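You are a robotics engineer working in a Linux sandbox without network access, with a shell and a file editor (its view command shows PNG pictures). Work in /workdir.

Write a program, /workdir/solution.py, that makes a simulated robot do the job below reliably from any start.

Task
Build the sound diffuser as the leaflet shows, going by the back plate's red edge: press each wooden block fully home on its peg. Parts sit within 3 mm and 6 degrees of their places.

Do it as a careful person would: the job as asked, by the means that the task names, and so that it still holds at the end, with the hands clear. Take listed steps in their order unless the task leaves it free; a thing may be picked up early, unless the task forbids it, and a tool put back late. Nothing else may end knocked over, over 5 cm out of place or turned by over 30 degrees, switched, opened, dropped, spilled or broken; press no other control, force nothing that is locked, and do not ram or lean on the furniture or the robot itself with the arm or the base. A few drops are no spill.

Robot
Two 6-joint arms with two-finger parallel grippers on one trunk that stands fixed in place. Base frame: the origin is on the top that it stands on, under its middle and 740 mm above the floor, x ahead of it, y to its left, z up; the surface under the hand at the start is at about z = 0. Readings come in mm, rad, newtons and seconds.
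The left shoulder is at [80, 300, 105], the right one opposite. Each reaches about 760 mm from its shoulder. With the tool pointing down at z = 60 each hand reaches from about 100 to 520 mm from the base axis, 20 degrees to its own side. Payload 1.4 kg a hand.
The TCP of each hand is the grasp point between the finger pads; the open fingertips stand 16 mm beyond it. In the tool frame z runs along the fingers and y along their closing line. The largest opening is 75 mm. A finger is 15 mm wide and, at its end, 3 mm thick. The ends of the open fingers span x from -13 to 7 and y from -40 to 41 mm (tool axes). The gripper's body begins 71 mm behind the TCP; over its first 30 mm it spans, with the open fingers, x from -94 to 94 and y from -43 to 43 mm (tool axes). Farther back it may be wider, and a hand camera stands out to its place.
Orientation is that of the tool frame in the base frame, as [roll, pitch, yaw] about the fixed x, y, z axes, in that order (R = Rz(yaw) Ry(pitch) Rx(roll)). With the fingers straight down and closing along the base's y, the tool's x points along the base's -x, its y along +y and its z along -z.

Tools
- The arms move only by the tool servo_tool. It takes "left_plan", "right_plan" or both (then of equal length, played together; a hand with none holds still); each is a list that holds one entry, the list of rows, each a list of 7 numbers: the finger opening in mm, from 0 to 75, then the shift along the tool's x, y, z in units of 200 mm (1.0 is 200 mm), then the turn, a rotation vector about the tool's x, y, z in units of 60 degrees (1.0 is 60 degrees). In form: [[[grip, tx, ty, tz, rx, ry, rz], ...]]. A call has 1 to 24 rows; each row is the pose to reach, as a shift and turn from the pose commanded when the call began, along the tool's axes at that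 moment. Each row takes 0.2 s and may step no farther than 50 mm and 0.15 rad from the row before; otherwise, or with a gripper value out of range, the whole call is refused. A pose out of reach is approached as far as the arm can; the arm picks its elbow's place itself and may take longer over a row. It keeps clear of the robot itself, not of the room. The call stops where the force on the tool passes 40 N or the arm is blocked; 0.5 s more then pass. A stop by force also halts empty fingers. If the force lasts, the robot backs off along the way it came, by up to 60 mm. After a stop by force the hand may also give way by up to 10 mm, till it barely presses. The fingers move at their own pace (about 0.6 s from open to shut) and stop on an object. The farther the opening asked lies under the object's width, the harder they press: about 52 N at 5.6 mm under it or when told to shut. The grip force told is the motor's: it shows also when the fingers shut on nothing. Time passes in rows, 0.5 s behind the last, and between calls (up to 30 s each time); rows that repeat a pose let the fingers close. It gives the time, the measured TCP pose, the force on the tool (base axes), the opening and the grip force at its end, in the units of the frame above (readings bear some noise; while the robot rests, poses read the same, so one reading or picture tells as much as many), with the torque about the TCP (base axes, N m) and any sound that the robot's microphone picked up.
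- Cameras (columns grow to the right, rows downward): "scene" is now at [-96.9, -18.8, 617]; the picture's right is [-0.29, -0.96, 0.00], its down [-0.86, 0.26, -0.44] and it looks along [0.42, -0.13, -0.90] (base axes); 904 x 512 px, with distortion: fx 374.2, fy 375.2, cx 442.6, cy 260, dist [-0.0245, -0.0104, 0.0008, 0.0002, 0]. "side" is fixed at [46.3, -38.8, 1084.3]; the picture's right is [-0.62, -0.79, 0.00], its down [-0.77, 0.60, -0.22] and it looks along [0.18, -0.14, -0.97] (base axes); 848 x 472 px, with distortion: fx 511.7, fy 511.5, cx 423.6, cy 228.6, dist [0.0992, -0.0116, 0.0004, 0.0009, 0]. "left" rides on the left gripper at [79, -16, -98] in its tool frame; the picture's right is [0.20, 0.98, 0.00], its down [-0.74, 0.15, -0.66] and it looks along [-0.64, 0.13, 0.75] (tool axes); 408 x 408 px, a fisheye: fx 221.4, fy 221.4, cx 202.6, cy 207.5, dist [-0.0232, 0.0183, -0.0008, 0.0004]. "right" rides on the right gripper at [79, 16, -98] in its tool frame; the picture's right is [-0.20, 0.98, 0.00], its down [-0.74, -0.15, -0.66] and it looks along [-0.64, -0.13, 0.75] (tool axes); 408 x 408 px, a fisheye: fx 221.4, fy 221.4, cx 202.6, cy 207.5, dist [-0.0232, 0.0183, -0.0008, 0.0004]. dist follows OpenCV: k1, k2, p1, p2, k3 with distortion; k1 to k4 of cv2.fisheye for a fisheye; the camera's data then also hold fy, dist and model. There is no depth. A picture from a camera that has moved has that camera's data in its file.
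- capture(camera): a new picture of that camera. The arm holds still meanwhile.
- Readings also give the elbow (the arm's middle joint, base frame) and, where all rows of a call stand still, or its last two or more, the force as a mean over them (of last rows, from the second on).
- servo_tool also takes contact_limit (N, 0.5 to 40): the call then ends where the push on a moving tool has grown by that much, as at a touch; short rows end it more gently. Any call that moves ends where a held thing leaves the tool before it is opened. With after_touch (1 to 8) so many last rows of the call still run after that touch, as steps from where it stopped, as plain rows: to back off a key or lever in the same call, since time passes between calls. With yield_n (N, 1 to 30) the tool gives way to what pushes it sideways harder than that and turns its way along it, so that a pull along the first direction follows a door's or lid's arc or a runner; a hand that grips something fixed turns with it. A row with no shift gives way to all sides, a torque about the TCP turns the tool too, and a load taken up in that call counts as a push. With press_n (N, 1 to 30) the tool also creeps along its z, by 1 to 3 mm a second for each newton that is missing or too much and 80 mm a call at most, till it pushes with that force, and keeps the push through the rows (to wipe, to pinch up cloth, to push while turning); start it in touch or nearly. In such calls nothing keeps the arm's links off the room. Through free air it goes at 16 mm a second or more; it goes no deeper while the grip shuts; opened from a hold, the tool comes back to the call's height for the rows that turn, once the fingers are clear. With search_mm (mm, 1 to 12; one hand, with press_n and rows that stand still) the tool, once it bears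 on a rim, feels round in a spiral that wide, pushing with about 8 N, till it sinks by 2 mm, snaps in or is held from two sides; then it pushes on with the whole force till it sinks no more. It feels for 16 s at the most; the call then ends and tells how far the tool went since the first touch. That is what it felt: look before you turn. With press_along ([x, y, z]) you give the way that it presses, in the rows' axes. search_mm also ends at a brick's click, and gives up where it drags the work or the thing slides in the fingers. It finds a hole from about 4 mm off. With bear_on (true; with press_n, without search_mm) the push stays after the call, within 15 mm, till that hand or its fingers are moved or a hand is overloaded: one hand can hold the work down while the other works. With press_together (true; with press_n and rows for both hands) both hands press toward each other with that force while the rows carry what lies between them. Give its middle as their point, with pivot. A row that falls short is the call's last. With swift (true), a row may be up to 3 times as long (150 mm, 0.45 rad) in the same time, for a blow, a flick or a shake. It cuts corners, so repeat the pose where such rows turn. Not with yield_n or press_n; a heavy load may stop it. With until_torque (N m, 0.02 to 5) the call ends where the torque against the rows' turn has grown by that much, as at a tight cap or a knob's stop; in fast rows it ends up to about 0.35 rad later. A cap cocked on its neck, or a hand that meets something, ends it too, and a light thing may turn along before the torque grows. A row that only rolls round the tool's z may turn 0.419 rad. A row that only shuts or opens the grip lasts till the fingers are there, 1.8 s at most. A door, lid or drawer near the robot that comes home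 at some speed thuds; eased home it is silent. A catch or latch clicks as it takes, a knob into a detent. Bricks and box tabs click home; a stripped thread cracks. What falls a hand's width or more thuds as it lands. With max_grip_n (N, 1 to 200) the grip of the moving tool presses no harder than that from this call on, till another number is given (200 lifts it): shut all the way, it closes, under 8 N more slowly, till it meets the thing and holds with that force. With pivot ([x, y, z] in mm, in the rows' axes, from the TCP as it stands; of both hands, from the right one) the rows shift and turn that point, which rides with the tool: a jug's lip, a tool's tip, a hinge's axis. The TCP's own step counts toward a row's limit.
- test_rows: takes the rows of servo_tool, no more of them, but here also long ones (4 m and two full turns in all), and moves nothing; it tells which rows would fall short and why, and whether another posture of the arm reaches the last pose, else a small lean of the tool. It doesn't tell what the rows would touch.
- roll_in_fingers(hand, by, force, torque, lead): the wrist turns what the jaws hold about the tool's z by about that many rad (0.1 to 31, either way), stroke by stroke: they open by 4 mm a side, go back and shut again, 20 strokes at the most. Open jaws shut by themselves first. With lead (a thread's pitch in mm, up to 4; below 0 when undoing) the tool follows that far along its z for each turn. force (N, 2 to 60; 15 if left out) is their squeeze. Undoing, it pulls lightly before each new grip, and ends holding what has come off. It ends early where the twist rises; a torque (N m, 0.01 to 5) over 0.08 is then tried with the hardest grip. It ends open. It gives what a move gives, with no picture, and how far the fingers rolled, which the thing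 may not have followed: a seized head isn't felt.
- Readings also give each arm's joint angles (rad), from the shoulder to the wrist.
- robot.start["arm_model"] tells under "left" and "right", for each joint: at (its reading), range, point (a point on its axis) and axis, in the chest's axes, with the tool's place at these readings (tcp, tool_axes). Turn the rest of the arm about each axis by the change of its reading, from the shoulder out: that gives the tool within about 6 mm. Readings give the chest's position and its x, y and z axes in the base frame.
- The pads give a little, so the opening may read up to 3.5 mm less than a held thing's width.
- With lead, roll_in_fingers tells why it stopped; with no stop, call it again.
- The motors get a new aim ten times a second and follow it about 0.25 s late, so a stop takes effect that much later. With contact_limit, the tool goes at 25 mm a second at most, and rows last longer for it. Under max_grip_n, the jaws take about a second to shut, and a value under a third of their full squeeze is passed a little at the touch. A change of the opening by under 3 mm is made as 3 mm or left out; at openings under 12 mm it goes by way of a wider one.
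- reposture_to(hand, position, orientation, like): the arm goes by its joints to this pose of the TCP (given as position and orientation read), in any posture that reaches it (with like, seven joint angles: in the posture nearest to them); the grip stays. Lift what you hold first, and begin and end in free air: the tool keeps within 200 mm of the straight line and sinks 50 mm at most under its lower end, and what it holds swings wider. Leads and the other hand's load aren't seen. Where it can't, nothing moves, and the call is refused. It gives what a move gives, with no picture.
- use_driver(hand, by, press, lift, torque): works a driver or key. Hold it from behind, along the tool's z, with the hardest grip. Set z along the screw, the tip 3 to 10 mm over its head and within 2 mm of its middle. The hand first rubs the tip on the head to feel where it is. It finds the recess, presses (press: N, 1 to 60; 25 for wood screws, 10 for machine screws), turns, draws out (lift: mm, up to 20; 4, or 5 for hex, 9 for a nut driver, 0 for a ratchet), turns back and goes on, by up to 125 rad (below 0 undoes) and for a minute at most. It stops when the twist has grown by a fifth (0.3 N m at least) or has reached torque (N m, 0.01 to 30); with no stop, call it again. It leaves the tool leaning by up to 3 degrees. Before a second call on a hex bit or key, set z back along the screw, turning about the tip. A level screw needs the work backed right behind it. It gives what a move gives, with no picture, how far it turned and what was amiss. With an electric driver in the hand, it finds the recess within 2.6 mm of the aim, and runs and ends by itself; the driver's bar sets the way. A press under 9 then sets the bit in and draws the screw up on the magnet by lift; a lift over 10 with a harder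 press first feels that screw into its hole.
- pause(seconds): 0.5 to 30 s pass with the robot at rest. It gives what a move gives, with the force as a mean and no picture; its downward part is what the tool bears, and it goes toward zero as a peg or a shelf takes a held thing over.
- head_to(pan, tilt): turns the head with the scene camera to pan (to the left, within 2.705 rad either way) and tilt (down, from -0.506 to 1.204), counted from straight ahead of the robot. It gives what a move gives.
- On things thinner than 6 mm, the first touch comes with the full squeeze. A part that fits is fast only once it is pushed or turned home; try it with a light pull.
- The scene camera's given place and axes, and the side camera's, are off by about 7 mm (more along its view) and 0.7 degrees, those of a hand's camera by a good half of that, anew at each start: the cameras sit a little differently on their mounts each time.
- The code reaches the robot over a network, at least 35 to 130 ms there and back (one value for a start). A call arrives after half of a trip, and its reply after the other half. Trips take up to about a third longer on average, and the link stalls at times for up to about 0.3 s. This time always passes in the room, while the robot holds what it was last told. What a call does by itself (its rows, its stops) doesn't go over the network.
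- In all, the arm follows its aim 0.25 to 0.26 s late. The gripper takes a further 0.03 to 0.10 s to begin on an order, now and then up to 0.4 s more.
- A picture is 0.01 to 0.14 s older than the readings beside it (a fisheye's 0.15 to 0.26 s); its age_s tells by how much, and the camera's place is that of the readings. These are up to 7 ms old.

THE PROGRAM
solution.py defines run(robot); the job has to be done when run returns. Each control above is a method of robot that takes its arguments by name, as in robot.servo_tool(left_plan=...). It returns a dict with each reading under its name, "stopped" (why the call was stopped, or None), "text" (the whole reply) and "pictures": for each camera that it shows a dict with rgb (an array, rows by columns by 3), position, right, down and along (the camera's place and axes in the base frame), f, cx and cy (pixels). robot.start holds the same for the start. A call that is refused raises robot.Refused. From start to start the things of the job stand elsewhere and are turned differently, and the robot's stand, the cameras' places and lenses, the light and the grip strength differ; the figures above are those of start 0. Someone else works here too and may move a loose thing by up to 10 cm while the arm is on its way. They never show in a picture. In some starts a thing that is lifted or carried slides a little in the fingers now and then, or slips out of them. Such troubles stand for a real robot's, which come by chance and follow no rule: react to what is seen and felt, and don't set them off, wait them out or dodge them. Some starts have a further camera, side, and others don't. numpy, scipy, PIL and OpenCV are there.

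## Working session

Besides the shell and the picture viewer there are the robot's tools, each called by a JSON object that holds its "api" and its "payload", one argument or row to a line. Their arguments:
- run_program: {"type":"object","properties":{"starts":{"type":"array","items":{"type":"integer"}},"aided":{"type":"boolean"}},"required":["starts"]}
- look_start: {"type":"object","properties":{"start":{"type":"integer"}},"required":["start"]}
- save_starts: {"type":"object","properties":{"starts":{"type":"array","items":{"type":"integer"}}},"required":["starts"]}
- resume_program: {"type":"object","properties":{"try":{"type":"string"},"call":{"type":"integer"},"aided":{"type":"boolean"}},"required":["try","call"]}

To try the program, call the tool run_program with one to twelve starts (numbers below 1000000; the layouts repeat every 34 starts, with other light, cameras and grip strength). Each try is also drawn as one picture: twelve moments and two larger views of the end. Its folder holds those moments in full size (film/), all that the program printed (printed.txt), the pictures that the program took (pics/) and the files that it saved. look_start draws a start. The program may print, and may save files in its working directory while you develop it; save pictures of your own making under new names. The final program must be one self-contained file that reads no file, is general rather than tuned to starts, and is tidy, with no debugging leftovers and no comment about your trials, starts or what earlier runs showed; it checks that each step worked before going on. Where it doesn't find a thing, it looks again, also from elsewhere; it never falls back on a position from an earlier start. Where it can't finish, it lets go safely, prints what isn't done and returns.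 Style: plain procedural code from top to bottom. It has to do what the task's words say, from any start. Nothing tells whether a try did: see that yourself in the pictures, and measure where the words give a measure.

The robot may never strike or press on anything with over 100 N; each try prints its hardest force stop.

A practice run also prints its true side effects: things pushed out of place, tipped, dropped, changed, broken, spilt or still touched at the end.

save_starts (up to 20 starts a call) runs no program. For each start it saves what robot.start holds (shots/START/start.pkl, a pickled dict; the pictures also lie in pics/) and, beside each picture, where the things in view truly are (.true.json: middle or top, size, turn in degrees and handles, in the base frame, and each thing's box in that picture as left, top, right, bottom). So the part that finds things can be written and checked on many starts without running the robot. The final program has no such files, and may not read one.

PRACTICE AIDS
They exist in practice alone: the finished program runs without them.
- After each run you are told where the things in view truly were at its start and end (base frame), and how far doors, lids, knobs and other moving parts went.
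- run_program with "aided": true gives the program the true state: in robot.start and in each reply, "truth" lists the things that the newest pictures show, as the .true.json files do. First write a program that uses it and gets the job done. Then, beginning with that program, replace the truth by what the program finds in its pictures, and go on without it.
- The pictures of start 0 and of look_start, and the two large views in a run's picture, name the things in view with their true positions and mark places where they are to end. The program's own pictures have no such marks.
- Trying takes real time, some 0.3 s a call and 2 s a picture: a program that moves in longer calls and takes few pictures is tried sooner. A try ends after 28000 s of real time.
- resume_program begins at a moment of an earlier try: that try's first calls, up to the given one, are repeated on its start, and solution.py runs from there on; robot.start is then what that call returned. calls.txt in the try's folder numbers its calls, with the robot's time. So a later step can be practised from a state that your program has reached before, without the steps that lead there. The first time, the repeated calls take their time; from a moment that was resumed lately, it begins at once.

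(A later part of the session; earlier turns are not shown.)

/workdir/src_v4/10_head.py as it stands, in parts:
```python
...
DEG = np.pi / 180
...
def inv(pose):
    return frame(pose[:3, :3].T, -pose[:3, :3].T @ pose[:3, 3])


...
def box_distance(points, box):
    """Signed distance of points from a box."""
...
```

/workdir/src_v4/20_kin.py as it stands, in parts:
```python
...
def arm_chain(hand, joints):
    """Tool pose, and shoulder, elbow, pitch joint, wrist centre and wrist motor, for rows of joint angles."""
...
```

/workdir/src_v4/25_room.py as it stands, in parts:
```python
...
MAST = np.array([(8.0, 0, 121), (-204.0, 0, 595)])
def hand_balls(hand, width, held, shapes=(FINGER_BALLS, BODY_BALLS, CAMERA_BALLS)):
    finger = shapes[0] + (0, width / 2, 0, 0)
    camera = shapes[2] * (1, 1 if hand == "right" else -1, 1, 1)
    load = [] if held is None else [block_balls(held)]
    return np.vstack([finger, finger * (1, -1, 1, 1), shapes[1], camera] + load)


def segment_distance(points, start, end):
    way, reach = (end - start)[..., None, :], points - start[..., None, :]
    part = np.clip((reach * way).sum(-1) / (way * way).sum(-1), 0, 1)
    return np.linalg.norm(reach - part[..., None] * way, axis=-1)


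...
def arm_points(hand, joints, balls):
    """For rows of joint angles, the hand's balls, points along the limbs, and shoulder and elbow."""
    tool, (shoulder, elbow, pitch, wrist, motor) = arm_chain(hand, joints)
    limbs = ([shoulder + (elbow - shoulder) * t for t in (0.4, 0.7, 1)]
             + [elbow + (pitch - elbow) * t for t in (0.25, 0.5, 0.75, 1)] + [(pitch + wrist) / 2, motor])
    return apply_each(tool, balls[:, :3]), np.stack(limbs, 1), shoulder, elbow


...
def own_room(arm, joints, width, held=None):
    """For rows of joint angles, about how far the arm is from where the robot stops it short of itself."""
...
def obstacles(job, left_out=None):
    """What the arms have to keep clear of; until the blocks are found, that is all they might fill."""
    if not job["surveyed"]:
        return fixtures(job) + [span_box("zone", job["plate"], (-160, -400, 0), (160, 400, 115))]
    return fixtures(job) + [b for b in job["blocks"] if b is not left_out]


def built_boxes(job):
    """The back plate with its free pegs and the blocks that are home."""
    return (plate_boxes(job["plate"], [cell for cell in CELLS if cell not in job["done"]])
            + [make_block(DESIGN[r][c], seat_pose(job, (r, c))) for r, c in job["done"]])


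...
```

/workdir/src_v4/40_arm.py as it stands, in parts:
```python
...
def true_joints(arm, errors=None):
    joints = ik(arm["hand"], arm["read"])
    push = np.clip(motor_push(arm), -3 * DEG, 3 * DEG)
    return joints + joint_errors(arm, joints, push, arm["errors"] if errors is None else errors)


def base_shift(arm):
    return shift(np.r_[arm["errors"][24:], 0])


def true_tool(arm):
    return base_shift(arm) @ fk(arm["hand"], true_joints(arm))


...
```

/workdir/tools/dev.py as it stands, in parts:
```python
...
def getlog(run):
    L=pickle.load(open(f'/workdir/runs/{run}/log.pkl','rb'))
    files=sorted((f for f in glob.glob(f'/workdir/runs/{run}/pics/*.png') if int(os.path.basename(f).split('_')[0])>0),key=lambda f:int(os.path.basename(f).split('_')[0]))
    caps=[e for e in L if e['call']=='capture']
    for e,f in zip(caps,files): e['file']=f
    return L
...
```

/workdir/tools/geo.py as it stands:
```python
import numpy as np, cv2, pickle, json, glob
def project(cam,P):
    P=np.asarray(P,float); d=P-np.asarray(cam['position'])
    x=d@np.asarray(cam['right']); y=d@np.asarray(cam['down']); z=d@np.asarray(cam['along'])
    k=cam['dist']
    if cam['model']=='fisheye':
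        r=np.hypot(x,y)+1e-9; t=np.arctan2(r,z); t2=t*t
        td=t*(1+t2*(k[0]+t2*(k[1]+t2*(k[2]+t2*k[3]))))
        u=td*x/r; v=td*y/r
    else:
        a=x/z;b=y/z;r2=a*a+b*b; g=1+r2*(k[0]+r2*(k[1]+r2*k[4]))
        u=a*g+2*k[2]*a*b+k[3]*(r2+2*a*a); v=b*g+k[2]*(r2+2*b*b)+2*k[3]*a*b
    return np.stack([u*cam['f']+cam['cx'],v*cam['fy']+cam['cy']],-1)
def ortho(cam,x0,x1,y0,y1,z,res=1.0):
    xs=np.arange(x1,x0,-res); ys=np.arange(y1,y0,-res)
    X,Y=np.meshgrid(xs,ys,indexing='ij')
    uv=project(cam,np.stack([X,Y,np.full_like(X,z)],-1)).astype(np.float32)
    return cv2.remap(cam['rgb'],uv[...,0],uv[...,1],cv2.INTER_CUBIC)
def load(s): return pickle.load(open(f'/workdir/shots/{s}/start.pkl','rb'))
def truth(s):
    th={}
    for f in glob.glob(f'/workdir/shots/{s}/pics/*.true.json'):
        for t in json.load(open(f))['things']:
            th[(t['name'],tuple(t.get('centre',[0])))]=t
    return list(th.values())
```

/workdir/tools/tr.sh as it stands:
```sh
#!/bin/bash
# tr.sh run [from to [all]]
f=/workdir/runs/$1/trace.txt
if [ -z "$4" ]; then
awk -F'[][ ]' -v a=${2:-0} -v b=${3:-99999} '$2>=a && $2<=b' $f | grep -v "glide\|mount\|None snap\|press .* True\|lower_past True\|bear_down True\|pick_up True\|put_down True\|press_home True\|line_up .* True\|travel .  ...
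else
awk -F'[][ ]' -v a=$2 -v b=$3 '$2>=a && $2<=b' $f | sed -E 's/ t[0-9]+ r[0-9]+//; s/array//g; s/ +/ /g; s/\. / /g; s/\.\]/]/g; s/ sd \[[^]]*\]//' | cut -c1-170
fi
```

```bash
cd /workdir && cat > /tmp/b.py <<'E'
exec(open('/workdir/tools/dev.py').read())
np.set_printoptions(precision=0)
L=getlog('020_start40'); h='right'
for i in (343,345,346,347):
    e=L[i]; job=L[i+1]['job']; arm=job['arms'][h]; q=true_joints(arm); T=true_tool(arm)
    print(i,e['stack'][1:4],'q',q/DEG,'tcp',T[:3,3],'z',T[:3,2]*10,'y',T[:3,1]*10,'own',own_room(arm,q[None],arm['width']),'F',arm['force'])
    balls=hand_balls(h,arm['width'],arm['held']); hand,limbs,sh,el=arm_points(h,q[None],balls); m=base_shift(arm)[:3,3]
    print('  limbs',(limbs[0]+m).tolist() and np.round(limbs[0]+m))
    for b in obstacles(job):
        a=(box_distance(hand[0]+m,b)-balls[:,3]); l=box_distance(limbs[0]+m,b)-42
        if min(a.min(),l.min())<25: print('   ',b['kind'],b['pose'][:3,3],a.min().round(1),balls[a.argmin()],l.min().round(),l.argmin())
    print([(t['name'][:6],t['centre'],t['yaw']) for t in e.get('truth') or [] if t['centre'][1]<-300])
print(L[346]['text'])
E
OMP_NUM_THREADS=1 python3 /tmp/b.py; ls runs/020_start40/film; grep -c . runs/020_start40/calls.txt; grep -l "leant" runs/01[4-9]*/trace.txt runs/020*/trace.txt
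```

```text
343 ['follow', 'glide', 'put_down'] q [ 14.  -2. 138.  61. -48. -68.] tcp [ 267. -400.   91.] z [-0. -8. -6.] y [-10.   0.   0.] own [73.] F [-1.  0.  2.]
  limbs [[  89. -287.  211.]
 [  86. -288.  290.]
 [  83. -289.  369.]
 [ 134. -276.  335.]
 [ 186. -264.  301.]
 [ 238. -251.  268.]
 [ 290. -239.  234.]
 [ 279. -241.  199.]
 [ 310. -234.  150.]]
    board [ 302. -146.    6.] 5.2 [-37. -16.  60.   7.] 96.0 8
    teal [ 370. -214.   68.] 55.9 [-78. -27. -83.  19.] 17.0 8
    brown [ 335. -377.   34.] 17.1 [-41. -16.  22.   7.] 93.0 8
    brown [ 278. -474.   63.] 23.4 [ 13. -15.  19.   7.] 181.0 8
[('brown ', [328.0, -392.0, 33.0], -42.0), ('brown ', [271.0, -489.0, 62.0], -90.0), ('teal d', [260.0, -422.0, 57.0], 89.0)]
345 ['follow', 'glide', 'put_down'] q [ 14.  -1. 140.  59. -49. -68.] tcp [ 268. -398.   85.] z [ 0. -8. -6.] y [-10.  -0.   0.] own [75.] F [-1.  0.  4.]
  limbs [[  91. -287.  211.]
 [  89. -287.  290.]
 [  88. -287.  369.]
 [ 138. -274.  333.]
 [ 188. -261.  297.]
 [ 238. -248.  261.]
 [ 289. -235.  226.]
 [ 278. -238.  190.]
 [ 308. -230.  142.]]
    orange [ 280. -214.   56.] 29.3 [ -44.    0. -112.   34.] 20.0 8
    teal [ 370. -214.   68.] 55.0 [-78. -27. -83.  19.] 12.0 8
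    brown [ 335. -377.   34.] 15.0 [-66. -36. -58.   9.] 89.0 8
    teal [ 268. -406.   50.] -1.2 [ 5. 22. 14.  2.] 123.0 8
[('brown ', [328.0, -392.0, 33.0], -41.0), ('brown ', [271.0, -489.0, 62.0], -90.0), ('teal d', [261.0, -422.0, 50.0], 90.0)]
346 ['set_grip', 'put_down', 'carry_out'] q [ 14.  -1. 140.  59. -49. -69.] tcp [ 269. -398.   85.] z [ 0. -8. -6.] y [-10.  -0.   0.] own [75.] F [0. 0. 3.]
  limbs [[  91. -287.  211.]
 [  89. -287.  290.]
 [  87. -287.  369.]
 [ 138. -274.  333.]
 [ 188. -261.  297.]
 [ 238. -248.  261.]
 [ 288. -235.  226.]
 [ 278. -238.  190.]
 [ 308. -230.  142.]]
    orange [ 280. -214.   56.] 29.5 [ -44.    0. -112.   34.] 20.0 8
    teal [ 370. -214.   68.] 55.0 [-78. -27. -83.  19.] 12.0 8
    brown [ 335. -377.   34.] 15.0 [-66. -36. -58.   9.] 89.0 8
    teal [ 268. -406.   50.] 7.8 [ 5. 32. 14.  2.] 123.0 8
[('brown ', [328.0, -392.0, 33.0], -38.0), ('brown ', [271.0, -489.0, 62.0], -90.0), ('teal d', [260.0, -422.0, 50.0], 90.0)]
347 ['follow', 'glide', 'rise'] q [ 14.  -8. 130.  75. -49. -69.] tcp [ 269. -399.  147.] z [-0. -8. -6.] y [-10.  -0.   0.] own [70.] F [-0. -1. -3.]
  limbs [[  79. -290.  210.]
 [  69. -292.  288.]
 [  58. -295.  367.]
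 [ 116. -280.  347.]
 [ 174. -265.  327.]
 [ 232. -251.  307.]
 [ 290. -236.  287.]
 [ 279. -239.  251.]
 [ 309. -231.  203.]]
[('brown ', [328.0, -392.0, 33.0], -43.0), ('brown ', [271.0, -489.0, 62.0], -90.0), ('teal d', [260.0, -422.0, 50.0], 90.0)]
t: 451.2
left_position: [325.5, 390.9, 208.9]
left_orientation: [-3.126, 0.489, -2.787]
left_contact_force: [-0.3, -0.6, 0.1]
left_mean force: [-0.68, -0.15, -0.24]
left_moment: [0.02, -0.03, -0.04]
left_width: 60.0
left_finger_force: 0.1
left_joint angles: [-0.337, -0.202, 0.0, 1.698, 1.157, 1.564, 0.016]
left_elbow: [29.1, 289.0, 364.0]
right_position: [262.7, -406.3, 86.6]
right_orientation: [3.101, -0.895, -1.491]
right_contact_force: [0.0, 0.0, 2.8]
right_mean force: [-0.19, -0.12, 2.86]
right_moment: [0.04, 0.06, -0.06]
right_width: 60.2
right_finger_force: 0.1
right_joint angles: [0.253, -0.021, 0.0, 2.428, 1.005, 2.435, -1.251]
right_elbow: [73.9, -295.9, 368.8]
right joints allow a turn about the tool's z of: [3.665, -0.698]
the right forearm leant on something, up to 5 N
chest position: [0.1, -0.1, 105.1]
chest axes: [[1.0, 0.0, 0.0001], [0.0, 1.0, 0.0], [-0.0001, 0.0, 1.0]]
head pan, tilt: [-0.3, 1.051]
00_0s.png
01_34s.png
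02_81s.png
03_106s.png
04_151s.png
05_212s.png
06_296s.png
07_413s.png
08_570s.png
09_665s.png
10_778s.png
11_894s.png
688
runs/018_start2/trace.txt
runs/020_start40/trace.txt
```

```bash
cd /workdir && grep -h leant runs/*/trace.txt | cut -c1-220; grep -l leant runs/*/trace.txt; cat src/20_kin.py | sed -n 1,200p
```

```text
[190 t286 r433]    ! servo_tool ['follow', 'glide', 'pick_up', 'carry_out'] None None the left forearm leant on something, up to 4 N
[191 t287 r434]    ! servo_tool ['follow', 'glide', 'pick_up', 'carry_out'] None None the left forearm leant on something, up to 5 N
[192 t288 r436]    ! servo_tool ['set_grip', 'pick_up', 'carry_out', 'fill_cell'] None None the left forearm leant on something, up to 5 N
[193 t289 r437]    ! servo_tool ['follow', 'glide', 'rise', 'go_up'] None None the left forearm leant on something, up to 5 N
[345 t451 r642]    ! servo_tool ['set_grip', 'put_down', 'carry_out', 'fill_cell'] None None the right forearm leant on something, up to 5 N
[346 t452 r644]    ! servo_tool ['follow', 'glide', 'rise', 'go_up'] None None the right forearm leant on something, up to 5 N
runs/018_start2/trace.txt
runs/020_start40/trace.txt
# ---------------------------------------------------------------- the arms

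HANDS = ("right", "left")
ARM_BASE = {"left": np.array([60.0, 300.0, 0.0]), "right": np.array([60.0, -300.0, 0.0])}
SHOULDER_OUT, SHOULDER_UP = 20.0, 105.1
UPPER_ARM, FOREARM, FOREARM_BEND, WRIST_LINK = 264.0, 252.25, 0.2402, 74.1
WRIST_IN_TOOL = np.array([-44.2, 0.0, -166.3])
JOINT_RANGE = np.array([[-2.3, 2.3], [-1.536, 2.059], [0.035, 3.054],
                        [-1.536, 1.536], [-1.536, 1.536], [-2.059, 2.059]])


def arm_chain(hand, joints):
    """Tool pose, and shoulder, elbow, pitch joint, wrist centre and wrist motor, for rows of joint angles."""
    q = np.asarray(joints, float)[..., None]
    out = np.cos(q[..., 0, :]) * EX + np.sin(q[..., 0, :]) * EY
    across = np.cos(q[..., 0, :]) * EY - np.sin(q[..., 0, :]) * EX
    bend = q[..., 1, :] + q[..., 2, :]
    upper, fore, link = (np.sin(a) * out + np.cos(a) * EZ
                         for a in (q[..., 1, :], bend - FOREARM_BEND, bend + q[..., 3, :]))
    shoulder = ARM_BASE[hand] + SHOULDER_OUT * out + SHOULDER_UP * EZ
    elbow = shoulder + UPPER_ARM * upper
    pitch = elbow + FOREARM * fore
    wrist = pitch + WRIST_LINK * link
    cos, sin = np.cos(q[..., 4, :]), np.sin(q[..., 4, :])
    x, y, z = np.cross(across, link), cos * across - sin * link, cos * link + sin * across
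    cos, sin = np.cos(q[..., 5, :]), np.sin(q[..., 5, :])
    tool = np.zeros(q.shape[:-2] + (4, 4))
    tool[..., 3, 3] = 1
    tool[..., :3, :3] = np.stack([cos * x + sin * y, cos * y - sin * x, z], -1)
    tool[..., :3, 3] = wrist - tool[..., :3, :3] @ WRIST_IN_TOOL
    return tool, (shoulder, elbow, pitch, wrist, wrist - 44 * x)


def fk(hand, joints):
    return arm_chain(hand, joints)[0]


def ik(hand, tool):
    """Joint angles for tool poses; a pose out of reach gets an elbow angle out of range."""
    x, y, z = (tool[..., :3, i] for i in range(3))
    wrist = tool[..., :3, 3] + tool[..., :3, :3] @ WRIST_IN_TOOL - ARM_BASE[hand]
    swing = np.arctan2(wrist[..., 1], wrist[..., 0])
    cos, sin = np.cos(swing), np.sin(swing)
    link = np.arctan2(z[..., 0] * cos + z[..., 1] * sin, z[..., 2]) % (2 * np.pi)
    yaw = np.arcsin(np.clip(z[..., 1] * cos - z[..., 0] * sin, -1, 1))
    level = np.stack([np.cos(link) * cos, np.cos(link) * sin, -np.sin(link)], -1)
    roll = np.arctan2(-(y * level).sum(-1), (x * level).sum(-1))
    out = np.hypot(wrist[..., 0], wrist[..., 1]) - WRIST_LINK * np.sin(link) - SHOULDER_OUT
    up = wrist[..., 2] - WRIST_LINK * np.cos(link) - SHOULDER_UP
    stretch = (out ** 2 + up ** 2 - UPPER_ARM ** 2 - FOREARM ** 2) / (2 * UPPER_ARM * FOREARM)
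    fold = np.arccos(np.clip(stretch, -1, 1))
    lean = np.arctan2(out, up) - np.arctan2(FOREARM * np.sin(fold), UPPER_ARM + FOREARM * np.cos(fold))
    elbow = np.where(np.abs(stretch) < 1, fold + FOREARM_BEND, -9.0)
    return np.stack([swing, lean, elbow, link - lean - elbow, yaw, roll], -1)


def joint_room(joints):
    """How far the joints are from the nearest end of their ranges."""
    return np.minimum(joints - JOINT_RANGE[:, 0], JOINT_RANGE[:, 1] - joints).min(-1)


def jacobian(hand, joints, local=np.eye(4)):
    """Step of a frame that rides on the tool per unit of each joint angle."""
    poses = fk(hand, joints + np.vstack([np.zeros(6), np.eye(6) * 1e-4])) @ local
    turns = rotvec(poses[1:, :3, :3] @ poses[0, :3, :3].T)
    return np.hstack([poses[1:, :3, 3] - poses[0, :3, 3], turns]).T / 1e-4


def tool_axes(heading, lean):
    """Fingers down, leaning by an angle toward the heading, with the camera behind them."""
    return rot(heading * EZ) @ rot(-lean * EY) @ np.diag([-1.0, 1.0, -1.0])
```

```bash
cd /workdir && cat > /tmp/b.py <<'E'
exec(open('/workdir/tools/dev.py').read())
np.set_printoptions(precision=0)
L=getlog('018_start2'); h='left'
for i in (191,192,193):
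    e=L[i]; job=L[i+1]['job']; arm=job['arms'][h]; q=true_joints(arm); T=true_tool(arm)
    print(i,e['stack'][1:4],'q',q/DEG,'tcp',T[:3,3],'z',T[:3,2]*10,'y',T[:3,1]*10,'own',own_room(arm,q[None],arm['width']),'F',arm['force'])
    balls=hand_balls(h,arm['width'],arm['held']); hand,limbs,sh,el=arm_points(h,q[None],balls); m=base_shift(arm)[:3,3]
    print('  limbs',np.round(limbs[0]+m)[-4:].tolist(), 'mast',segment_distance(limbs,*MAST))
    for b in obstacles(job):
        a=(box_distance(hand[0]+m,b)-balls[:,3]); l=box_distance(limbs[0]+m,b)-42
        if l.min()<35: print('   ',b['kind'],b['pose'][:3,3],a.min().round(1),balls[a.argmin()],l.min().round(),l.argmin())
E
OMP_NUM_THREADS=1 python3 /tmp/b.py
cat > /tmp/c.py <<'E'
exec(open('/workdir/tools/dev.py').read())
np.set_printoptions(precision=0)
# closest limb approaches over all runs, with the direction in the wrist's own axes
out=[]
for run in sorted(glob.glob('/workdir/runs/01[89]*')+glob.glob('/workdir/runs/020*')):
    L=pickle.load(open(run+'/log.pkl','rb'))
    for i,e in enumerate(L[:-1]):
        if e['call']!='servo_tool' or L[i+1].get('job') is None: continue
        job=L[i+1]['job']
        if not job.get('surveyed'): continue
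        h=[k for k in e['kw'] if k.endswith('_plan')][0][:-5]
        arm=job['arms'][h]; q=true_joints(arm); m=base_shift(arm)[:3,3]
        _,limbs,_,_=arm_points(h,q[None],np.zeros((1,4)))
        _,(s,el,p,w,mo)=arm_chain(h,q)
        P=limbs[0]+m
        if P[:,2].min()>215: continue
        for b in job['blocks']+built_boxes(job):
            d=box_distance(P,b)-42
            if d.min()<24:
                k=d.argmin(); loc=inv(b['pose'])@np.r_[P[k],1]; c=(b['pose']@np.r_[np.clip(loc[:3],-b['half'],b['half']),1])[:3]
                ax=(mo-w)/44; link=(w-p)/np.linalg.norm(w-p); v=c-(w+m)
                out.append((d.min(),os.path.basename(run),i,k,v@ax,v@link,v@np.cross(ax,link),'leant' in e['text']))
out.sort()
seen=set()
for o in out:
    key=(o[1],o[2]//6)
    if key in seen and not o[-1]: continue
    seen.add(key); print('%.0f %s %d limb %d axis %.0f link %.0f across %.0f %s'%o)
E
OMP_NUM_THREADS=1 python3 /tmp/c.py | head -40
```

```text
191 ['follow', 'glide', 'pick_up'] q [ -96.   -8.  137.   57.   40. -102.] tcp [96. 95. 29.] z [ 6.  0. -8.] y [-1. 10. -0.] own [-18.] F [ 2. -1.  2.]
  limbs [[27.0, 142.0, 285.0], [21.0, 86.0, 258.0], [21.0, 90.0, 221.0], [17.0, 51.0, 179.0]] mast [[307. 328. 351. 293. 235. 178. 123. 118.  74.]]
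192 ['follow', 'glide', 'pick_up'] q [ -96.   -8.  137.   57.   40. -102.] tcp [96. 95. 29.] z [ 6.  0. -8.] y [-1. 10. -0.] own [-18.] F [3. 1. 2.]
  limbs [[27.0, 142.0, 285.0], [21.0, 85.0, 258.0], [21.0, 90.0, 221.0], [17.0, 51.0, 179.0]] mast [[307. 328. 351. 293. 235. 178. 123. 117.  74.]]
193 ['set_grip', 'pick_up', 'carry_out'] q [ -96.   -8.  137.   57.   40. -102.] tcp [96. 95. 29.] z [ 6.  0. -8.] y [-1. 10. -0.] own [-18.] F [ 3. -0.  3.]
  limbs [[27.0, 142.0, 285.0], [21.0, 85.0, 258.0], [21.0, 90.0, 221.0], [17.0, 51.0, 179.0]] mast [[307. 328. 351. 293. 235. 178. 123. 117.  74.]]
12 020_start40 345 limb 8 axis 92 link 23 across -10 False
12 020_start40 346 limb 8 axis 92 link 23 across -10 True
13 019_start32 576 limb 8 axis 56 link 37 across 39 False
14 019_start22 731 limb 8 axis 53 link 41 across 37 False
16 019_start33 731 limb 8 axis 86 link 25 across 31 False
17 020_start40 637 limb 8 axis 88 link 22 across 32 False
18 019_start30 599 limb 8 axis 9 link 29 across 39 False
18 020_start35 793 limb 8 axis 86 link 25 across 34 False
18 019_start34 566 limb 8 axis 86 link 26 across 34 False
18 019_start23 550 limb 8 axis -1 link 32 across 25 False
19 019_start31 546 limb 8 axis 85 link 28 across 35 False
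19 019_start31 545 limb 8 axis 85 link 28 across 36 False
20 020_start40 346 limb 8 axis 55 link 61 across 2 True
21 020_start40 634 limb 8 axis 87 link 31 across 35 False
22 020_start35 714 limb 8 axis 58 link 39 across 49 False
22 020_start35 790 limb 8 axis 87 link 33 across 34 False
22 020_start35 713 limb 8 axis 58 link 39 across 49 False
23 018_start18 472 limb 8 axis 6 link 33 across 40 False
24 020_start39 386 limb 8 axis 2 link 48 across 15 False
24 018_start19 601 limb 8 axis 6 link 33 across 42 False
```

```bash
cd /workdir && tools/tr.sh 020_start43 356 410 all | cut -c1-170; tools/tr.sh 020_start37 604 616 all | cut -c1-200; cat src/60_plan.py
```

```text
[356] glide True off [-1.2 -0.1 -1.2 -0.1 0.1 0.1] push [ 0 0.7 -1.4 0.7 0.1 0.1] F [-1 -2 -3]
[356] press_home True
[356] PLAN (3, 3) teal [157 15 31] z [-0.4 0.9 -0.1] sock 3.7 left cost 2.3 lean 41 -> (([267., 124., 50]), ([0., 0., 1])) lean 60
[357] travel r True [ 104 -567 200] off [ -1.5 -10.8 10 -2.7 0 -0.4]
[360] travel l True [142 44 113] off [-1 -2.4 0.6 -0.2 0.4 -0.3]
[362] look l miss [ 0.9 0.9 -2.2 2.2 -0.6 -0.5] sup 0.83/1 
[363] glide True off [-1.4 -0.2 -1.9 0.4 -0.3 0 ] push [-0.5 0.3 0.8 -0.7 0.6 -0.6] F [1 1 3]
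[364] look l miss [ 1 -0.2 -0.4 0.1 0 0 ] sup 0.80/1 
[365] glide True off [ 1.1 1.6 -1.5 0.5 0.1 0.1] push [ 0.1 0.5 0.8 -0.8 -0.4 0.3] F [-2 -0 1]
[367] glide True off [ 1.3 -0.2 0.7 -0.1 0.3 -0.1] push [-0.3 -0.8 -0.9 1.5 0.2 -0.2] F [-1 1 -3]
[368] pick_up True
[368] no room
[368] put_down False
[369] glide True off [-2.8 3.2 -2.6 0.9 0.1 -0.4] push [-0.4 -0.8 -1.3 2.2 0.5 -0.5] F [ 0 -0 -3]
[372] travel l True [262 115 99] off [ 1.1 5 -1.5 0.8 0.3 0.6]
[374] look l miss [ 0.8 -1.6 4.1 -0.6 -0.4 0.3] sup 0.91/1 held [-7.8 0.1 26.2] 0.59
[375] glide True off [ 1.2 -0.3 27.2 -3 -0.7 1.7] push [-0.8 3.2 3.2 -4.1 1.4 0.4] F [ 2 5 19]
[376] look l miss [ 2.3 -0.7 -0.4 0.2 -0.4 0.1] sup 0.88/1 held [-9.1 -0.1 27.2] 0.58
[377] glide True off [-0.3 -7.9 32.1 -5.6 0.6 1.7] push [-1.6 4.2 4.1 -5.5 6.9 0.9] F [ 3 7 27]
[378] glide True off [ -7.7 -21.4 34.2 -7.9 1.8 -0.2] push [-0.9 3.6 4.1 -5.1 9.5 1.1] F [ 1 3 25]
[379] glide True off [ -5.2 -19.1 35.1 -8.9 2.3 1.2] push [-0.1 3.5 3.8 -5 10.6 1.2] F [ 1 0 24]
[379] avoid False
[379] put_down False
[380] glide True off [ 0.9 5.6 -4.7 1.8 -0.5 -0.7] push [-0.3 -1.1 -1 1.1 0.2 0.4] F [-1 -1 -3]
[383] travel l True [274 128 109] off [-1.9 -1.5 -1.1 -0.1 0.3 -0.4]
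[385] look l miss [-3 2 -0 0.3 -0.2 0 ] sup 0.79/1 held [-21 0.2 38.2] 0.60
[385] no room
[385] avoid False
[385] put_down False
[386] glide True off [-0.6 0.3 1.5 -0.4 -0.5 -0.3] push [-0.8 1.2 -1.5 2.1 0.8 0.1] F [-2 3 -3]
[391] travel l True [307 186 126] off [ 0.6 -1.2 -0.9 0.4 0.3 0.1]
[393] look l miss [-1 2.4 2.2 -1 -0.9 0.6] sup 0.83/1 held [-22.8 0.2 35.3] 0.91
[394] glide True off [ 0.1 6.3 -4.6 0.4 -0.4 0.5] push [ 0.1 0.5 0.7 -0.7 0.1 0 ] F [ 1 -2 1]
[395] look l miss [ 0.1 -0.5 0.1 0.1 0 -0.1] sup 0.82/1 held [-22.8 0.2 35.3] 0.87
[396] glide True off [-1.3 -1 -0.3 -0.2 0.5 -0.2] push [-0.6 0.7 0.6 -1 -1 -0.7] F [-1 2 2]
[398] glide True off [ 0.8 -1.8 3.6 -0.1 0.2 0.1] push [-0 -0.6 -0.7 1.5 -0.8 0.1] F [-1 1 -2]
[398] put_down True
[400] glide True off [ 1.5 -0.2 1.3 0.1 -0.1 0.2] push [ 0 -0.8 -0.8 2.3 -0.8 0.4] F [-0 1 -1]
[400] let_go None
[401] travel l True [315 384 200] off [ 0.7 -0.8 2.2 0.1 -0.3 0 ]
[402] found 3 in 1 least 0.69
[403] travel l True [335 -82 210] off [-5.8 -4.2 4.4 -0.2 -0.1 -0.6]
[404] look l miss [ 1.3 0.2 -1.1 1 -0.6 0.6] sup 0.85/1 
[404] found 5 in 2 least 0.25
[405] travel l True [315 384 200] off [-0.1 -1.1 2.2 0 -0.1 0 ]
[407] travel r True [ 203 -384 173] off [-2.9 0.3 -0.5 0 0.1 -0 ]
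[408] look r miss [-0.9 2.2 -2.2 0.4 -1.2 0 ] sup 0.68/1 
[408] found 5 in 3 least 0.59
[409] travel r True [345 -56 176] off [-1.8 8.6 0.9 0.4 -0.9 1.3]
[410] look r miss [ 2.7 -2.2 -2.1 -0.9 -0.7 -0.1] sup 0.84/1 
[410] found 5 in 4 least 0.84
[410] survey 4
[410] PLAN (3, 3) teal [306 161 49] z [-0 0 1] sock 1.0 right cost 1.5 lean 30 -> (3, 3) lean 30
[604] travel l True [211 52 108] off [-0.7 3.1 -3.6 1.1 -0.5 -0.1]
[606] look l miss [ 1.9 -0.9 1.2 0.3 0.4 0.4] sup 0.80/1 held [-1.3 -0.6 6.9] 0.85
[607] glide True off [ 1.1 1.2 -2.2 0.7 -0.1 -0.2] push [ 0.2 0.4 0.8 -0.8 -2.2 0.2] F [-1 -0 2]
[608] look l miss [ 0.3 0.1 -0.3 -0.1 0 0.1] sup 0.81/1 held [-1.3 -0.6 6.9] 0.88
[609] glide True off [ 1.5 2 2.6 -0.2 -0.1 0.5] push [-0 0.9 0.6 -1.1 -1.5 0.2] F [-1 0 3]
[610] glide True off [ 2.1 1.5 5.4 -0.7 -0.1 0.6] push [-0.9 1.5 0.8 -1.9 1.4 -0.6] F [0 5 9]
[611] glide True off [ 0.9 -2 6.2 -1.2 -0.2 0.3] push [-0.9 2.1 0.9 -1.6 2.3 -0.4] F [-1 6 10]
[611] ! servo_tool ['set_grip', 'put_down', 'carry_out', 'fill_cell'] None None left hand out of reach, approached as far as the arm can: row 1 (row 1: the arm can't take
[614] glide True off [ 0.8 1.6 3.9 -0.2 -0.4 0.1] push [-0.3 -0.7 -0.7 0.7 0 -0.4] F [-0 0 -2]
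[614] put_down True
[614] PLAN (1, 0) brown [210 46 62] z [0 0 1] sock 8.7 right cost 0.5 lean 30 -> (1, 0) lean 30
[615] travel l True [319 378 200] off [ 4.4 0.9 2.2 0.6 -0.6 0.3]
# ---------------------------------------------------------------- choosing grasps and places

PICK_WIDTH, RELEASE_WIDTH = 60.0, 53.0
LEANS = np.arange(-180, 180, 10) * DEG
QUARTERS = np.array([frame(rot(k * 90 * DEG * EZ), (0, 0, 0)) for k in range(4)])
# A block that is hard to get at may be gripped higher and askew; the pads then square it.
SKEWS = np.array([(0, 0, z, x * DEG, y * DEG, yaw * DEG) for z in (0, 7) for yaw in (0, 8, -8, 16, -16, 24, -24)
                  for x, y in ((0, 0), (10, 0), (-10, 0), (0, 10), (0, -10))])
SKEW_COSTS = np.abs(SKEWS) @ (0, 0, 0.1, 6, 6, 4) + 0.6 * SKEWS.any(1)


@functools.lru_cache(maxsize=None)
def grasp_table(kind):
    """Tool poses in a block's frame, at its top, middle and socket and from all round, and their costs."""
    end = LENGTH[kind] / 2 - min(10, LENGTH[kind] / 4)
    tools = np.array([frame(tool_axes(0, lean), (0, 0, z)) @ shift((0, 0, -8)) for z in (end, 0, -end) for lean in LEANS])
    balls = np.vstack([BODY_BALLS, CAMERA_BALLS])
    room = (box_distance(apply_each(tools, balls[:, :3]), make_block(kind, np.eye(4))) - balls[:, 3]).min(1)
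    inward = np.sign(tools[:, 2, 3].round(3)) * np.tile(np.cos(LEANS), 3)
    return tools, np.where((room > 8) & (inward > -0.4), np.exp(-room / 8) + 0.1 * (inward != 0) * (1 - inward), np.inf)


def tool_costs(job, arm, tools, width, boxes, lift, margin=0.5):
    """Cost of each tool pose, reached from straight above: it grows as room runs short."""
    idle = other_arm(job, arm)
    boxes = boxes + [dict(box, half=box["half"] + 10) for box in arm_boxes(idle, idle["parked"])]
    costs = np.full(tools.shape[:-2], np.inf)
    able = (tools[..., 2, 2] < -0.3) & (np.abs(tools[..., 2, 1]) < 0.45)
    joints = joints_for(arm, tools[able])
    slack = np.minimum(reach_room(arm, joints), reach_room(arm, joints_for(arm, shift(lift * EZ) @ tools[able])) + 0.02)
    enough = slack > 0.06 + 0.02 * margin
    able[able], joints, slack = enough, joints[enough], slack[enough]
    room, own = arm_room(arm, joints, width, boxes), own_room(arm, joints, width)
    cost = (2 * np.exp(-np.clip(room, 0, 30) / 3) + np.exp(-slack / 0.1) + 0.4 * (1 + tools[able][:, 2, 2])
            + 3 * np.exp(-np.maximum(own, -10) / 8))
    for hand, failed, reach, least_own, penalty in job["avoid"]:
        if hand == arm["hand"]:
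            cost[(np.abs(joints - failed).max(1) < reach) & (own < least_own)] += penalty
    costs[able] = np.where((room > margin) & (own > 2 * margin - 4), cost, np.inf)
    return costs


def grasp_costs(job, kind, poses, boxes):
    """Costs of holding a block that rests in the given poses, by pose, quarter turn, and hand with grasp."""
    grasps, own_costs = grasp_table(kind)
    usable = np.isfinite(own_costs)
    tools = poses[:, None, None] @ QUARTERS[:, None] @ grasps[usable]
    costs = np.full((len(poses), 4, len(HANDS), len(grasps)), np.inf)
    for i, hand in enumerate(HANDS):
        costs[:, :, i, usable] = tool_costs(job, job["arms"][hand], tools, PICK_WIDTH, boxes, 40) + own_costs[usable]
    return costs.reshape(len(poses), 4, -1)


def entry_height(job, cell):
    """How far above its seat a block is clear of its neighbours and its peg."""
    heights = [LENGTH[DESIGN[r][c]] for r, c in job["done"] if max(abs(r - cell[0]), abs(c - cell[1])) == 1]
    return max(heights + [PEG_HEIGHT])


def seat_costs(job, cell, boxes):
    """Costs of pressing a block home, by quarter turn and hand with grasp."""
    grasps = grasp_table(DESIGN[cell[0]][cell[1]])[0]
    usable = np.nonzero((LEANS > -15 * DEG) & (LEANS < 45 * DEG))[0]
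    tools = seat_pose(job, cell) @ QUARTERS[:, None] @ grasps[usable]
    costs = np.full((4, len(HANDS), len(grasps)), np.inf)
    for i, hand in enumerate(HANDS):
        far = np.linalg.norm(tools[..., :2, 3] - ARM_BASE[hand][:2], axis=-1) / 470
        costs[:, i, usable] = (tool_costs(job, job["arms"][hand], tools, RELEASE_WIDTH, boxes, entry_height(job, cell) + 15)
                               + far ** 4 + 0.5 * (LEANS[usable] - 15 * DEG) ** 2)
    return costs.reshape(4, -1)


def resting_poses(job, kind, boxes, lying):
    """Free places on the board where a block can stand, or also lie."""
    x, y = np.meshgrid(np.arange(-95, 96, 10.0), np.arange(-330, 331, 10.0))
    points = apply(job["plate"], np.c_[x.ravel(), y.ravel(), np.full(x.size, BOARD_TOP + 10)])
    things = [box for box in boxes if box["kind"] != "board"]
    free = np.min([box_distance(points, box) for box in things], 0)
    turns = [(rot(yaw * DEG * EZ), LENGTH[kind] / 2) for yaw in (0, 30, 60)]
    turns += [(rot(yaw * DEG * EZ) @ rot(90 * DEG * EY), SIDE / 2) for yaw in range(0, 360, 30) if lying]
    poses = []
    while free.max() > 42:
        spot = points[np.where(free > 42, np.minimum(free, 100), 0).argmax()]
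        free[np.linalg.norm(points - spot, axis=1) < 55] = 0
        poses += [frame(axes, np.r_[spot[:2], BOARD_TOP + height]) for axes, height in turns]
    poses = np.array(poses).reshape(-1, 4, 4)
    points = apply_each(poses, block_balls(make_block(kind, np.eye(4)))[:, :3])
    room = np.min([box_distance(points, box).min(1) - 7 for box in things], 0)
    on_board = (np.abs(apply(inv(job["plate"]), points)[..., :2]) < np.array(BOARD_HALF) - 12).all((1, 2))
    return poses[(room > 12) & on_board]


def pick_costs(job, block, boxes, askew):
    """Costs of taking a block, by skew with quarter turn, and hand with grasp."""
    poses = np.array([nudge(block["pose"], skew) for skew in (SKEWS if askew else SKEWS[:1])])
    costs = grasp_costs(job, block["kind"], poses, boxes) + SKEW_COSTS[:len(poses), None, None]
    return costs.reshape(4 * len(poses), -1)


def make_move(block, picks, choice, target, places, cost, cell=None):
    """A move of one block with the chosen hand and grasp, in the best quarter turns."""
    grasps = grasp_table(block["kind"])[0]
    skew, turn = divmod(picks[:, choice].argmin(), 4)
    return {"block": block, "hand": HANDS[choice // len(grasps)], "skew": SKEWS[skew], "cell": cell, "cost": cost,
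            "grasp": QUARTERS[turn] @ grasps[choice % len(grasps)],
            "target": target @ QUARTERS[places[:, choice].argmin()] @ inv(QUARTERS[turn])}


def cheapest(moves):
    return min(moves + [{"cost": np.inf}], key=lambda move: move["cost"])


def plan_block(job, block, cell, stops, askew):
    """First move of the cheapest way of a block to a cell, putting it down at most so often on the way."""
    kind, boxes = block["kind"], obstacles(job, block)
    picks, seats = pick_costs(job, block, boxes, askew), seat_costs(job, cell, boxes)
    pick, to_go = picks.min(0), seats.min(0)
    if stops and np.isfinite(pick).any():
        poses = resting_poses(job, kind, boxes, stops > 2)
        if len(poses):
            rests = grasp_costs(job, kind, poses, boxes)
            rest = rests.min(1)
            for _ in range(stops):
                by_way_of = rest + 0.8 + (rest + to_go).min(1)[:, None]
                to_go = np.minimum(seats.min(0), by_way_of.min(0))
    choice = (pick + to_go).argmin()
    cost = pick[choice] + to_go[choice]
    if to_go[choice] < seats[:, choice].min():
        spot = by_way_of[:, choice].argmin()
        return make_move(block, picks, choice, poses[spot], rests[spot], cost)
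    return make_move(block, picks, choice, seat_pose(job, cell), seats, cost, cell)


def plan_aside(job, block, place):
    """The cheapest move of a block away from a place."""
    boxes = obstacles(job, block)
    poses = resting_poses(job, block["kind"], boxes, True)
    poses = poses[distance(poses, place) > 130]
    if not len(poses):
        return cheapest([])
    picks, rests = pick_costs(job, block, boxes, True), grasp_costs(job, block["kind"], poses, boxes)
    totals = picks.min(0) + rests.min(1) + 0.7 * (poses[:, 2, 2] < 0.5)[:, None]
    spot, choice = np.unravel_index(totals.argmin(), totals.shape)
    return make_move(block, picks, choice, poses[spot], rests[spot], totals.min())


def plan_move(job, cell):
    """The next move toward filling a cell; its cost is infinite if there is none."""
    kind, seat = DESIGN[cell[0]][cell[1]], seat_pose(job, cell)
    shaft = make_box("zone", seat, (SIDE / 2 + 3, SIDE / 2 + 3, 200))
    in_the_way = [b for b in job["blocks"] if box_distance(apply(b["pose"], lattice(5) * b["half"]), shaft).min() < 0]
    wanted = [b for b in in_the_way or job["blocks"] if b["kind"] == kind]
    if len(in_the_way) > 1 or not wanted:
        return cheapest([plan_aside(job, block, seat) for block in in_the_way])
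    best = cheapest([])
    for stops, askew, enough in ((0, False, 1.6), (2, False, 2.8), (3, False, 3.8), (3, True, 5.5)):
        best = cheapest([best] + [plan_block(job, block, cell, stops, askew) for block in wanted])
        if best["cost"] < enough:
            return best
    for block in wanted:
        for other in job["blocks"]:
            place = min(block["pose"], seat, key=lambda pose: distance(pose, other["pose"]))
            if other is not block and distance(place, other["pose"]) < 150:
                rest = dict(job, blocks=[b for b in job["blocks"] if b is not other])
                later = plan_block(rest, block, cell, 3, True)["cost"] + 0.8
                if later < best["cost"]:
                    aside = plan_aside(job, other, place)
                    best = cheapest([best, dict(aside, cost=aside["cost"] + later)])
    return best


def plan_put_down(job, arm):
    """The easiest place to put down the block in a hand, as it is held; None if there is none."""
    boxes = obstacles(job)
    poses = (resting_poses(job, arm["held"]["kind"], boxes, True)[:, None] @ QUARTERS).reshape(-1, 4, 4)
    poses = np.concatenate([poses, poses @ FLIP])
    costs = tool_costs(job, arm, poses @ inv(arm["held"]["pose"]), PICK_WIDTH, boxes, 40) + 0.7 * (1 - poses[:, 2, 2])
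    return poses[costs.argmin()] if np.isfinite(costs).any() else None
```

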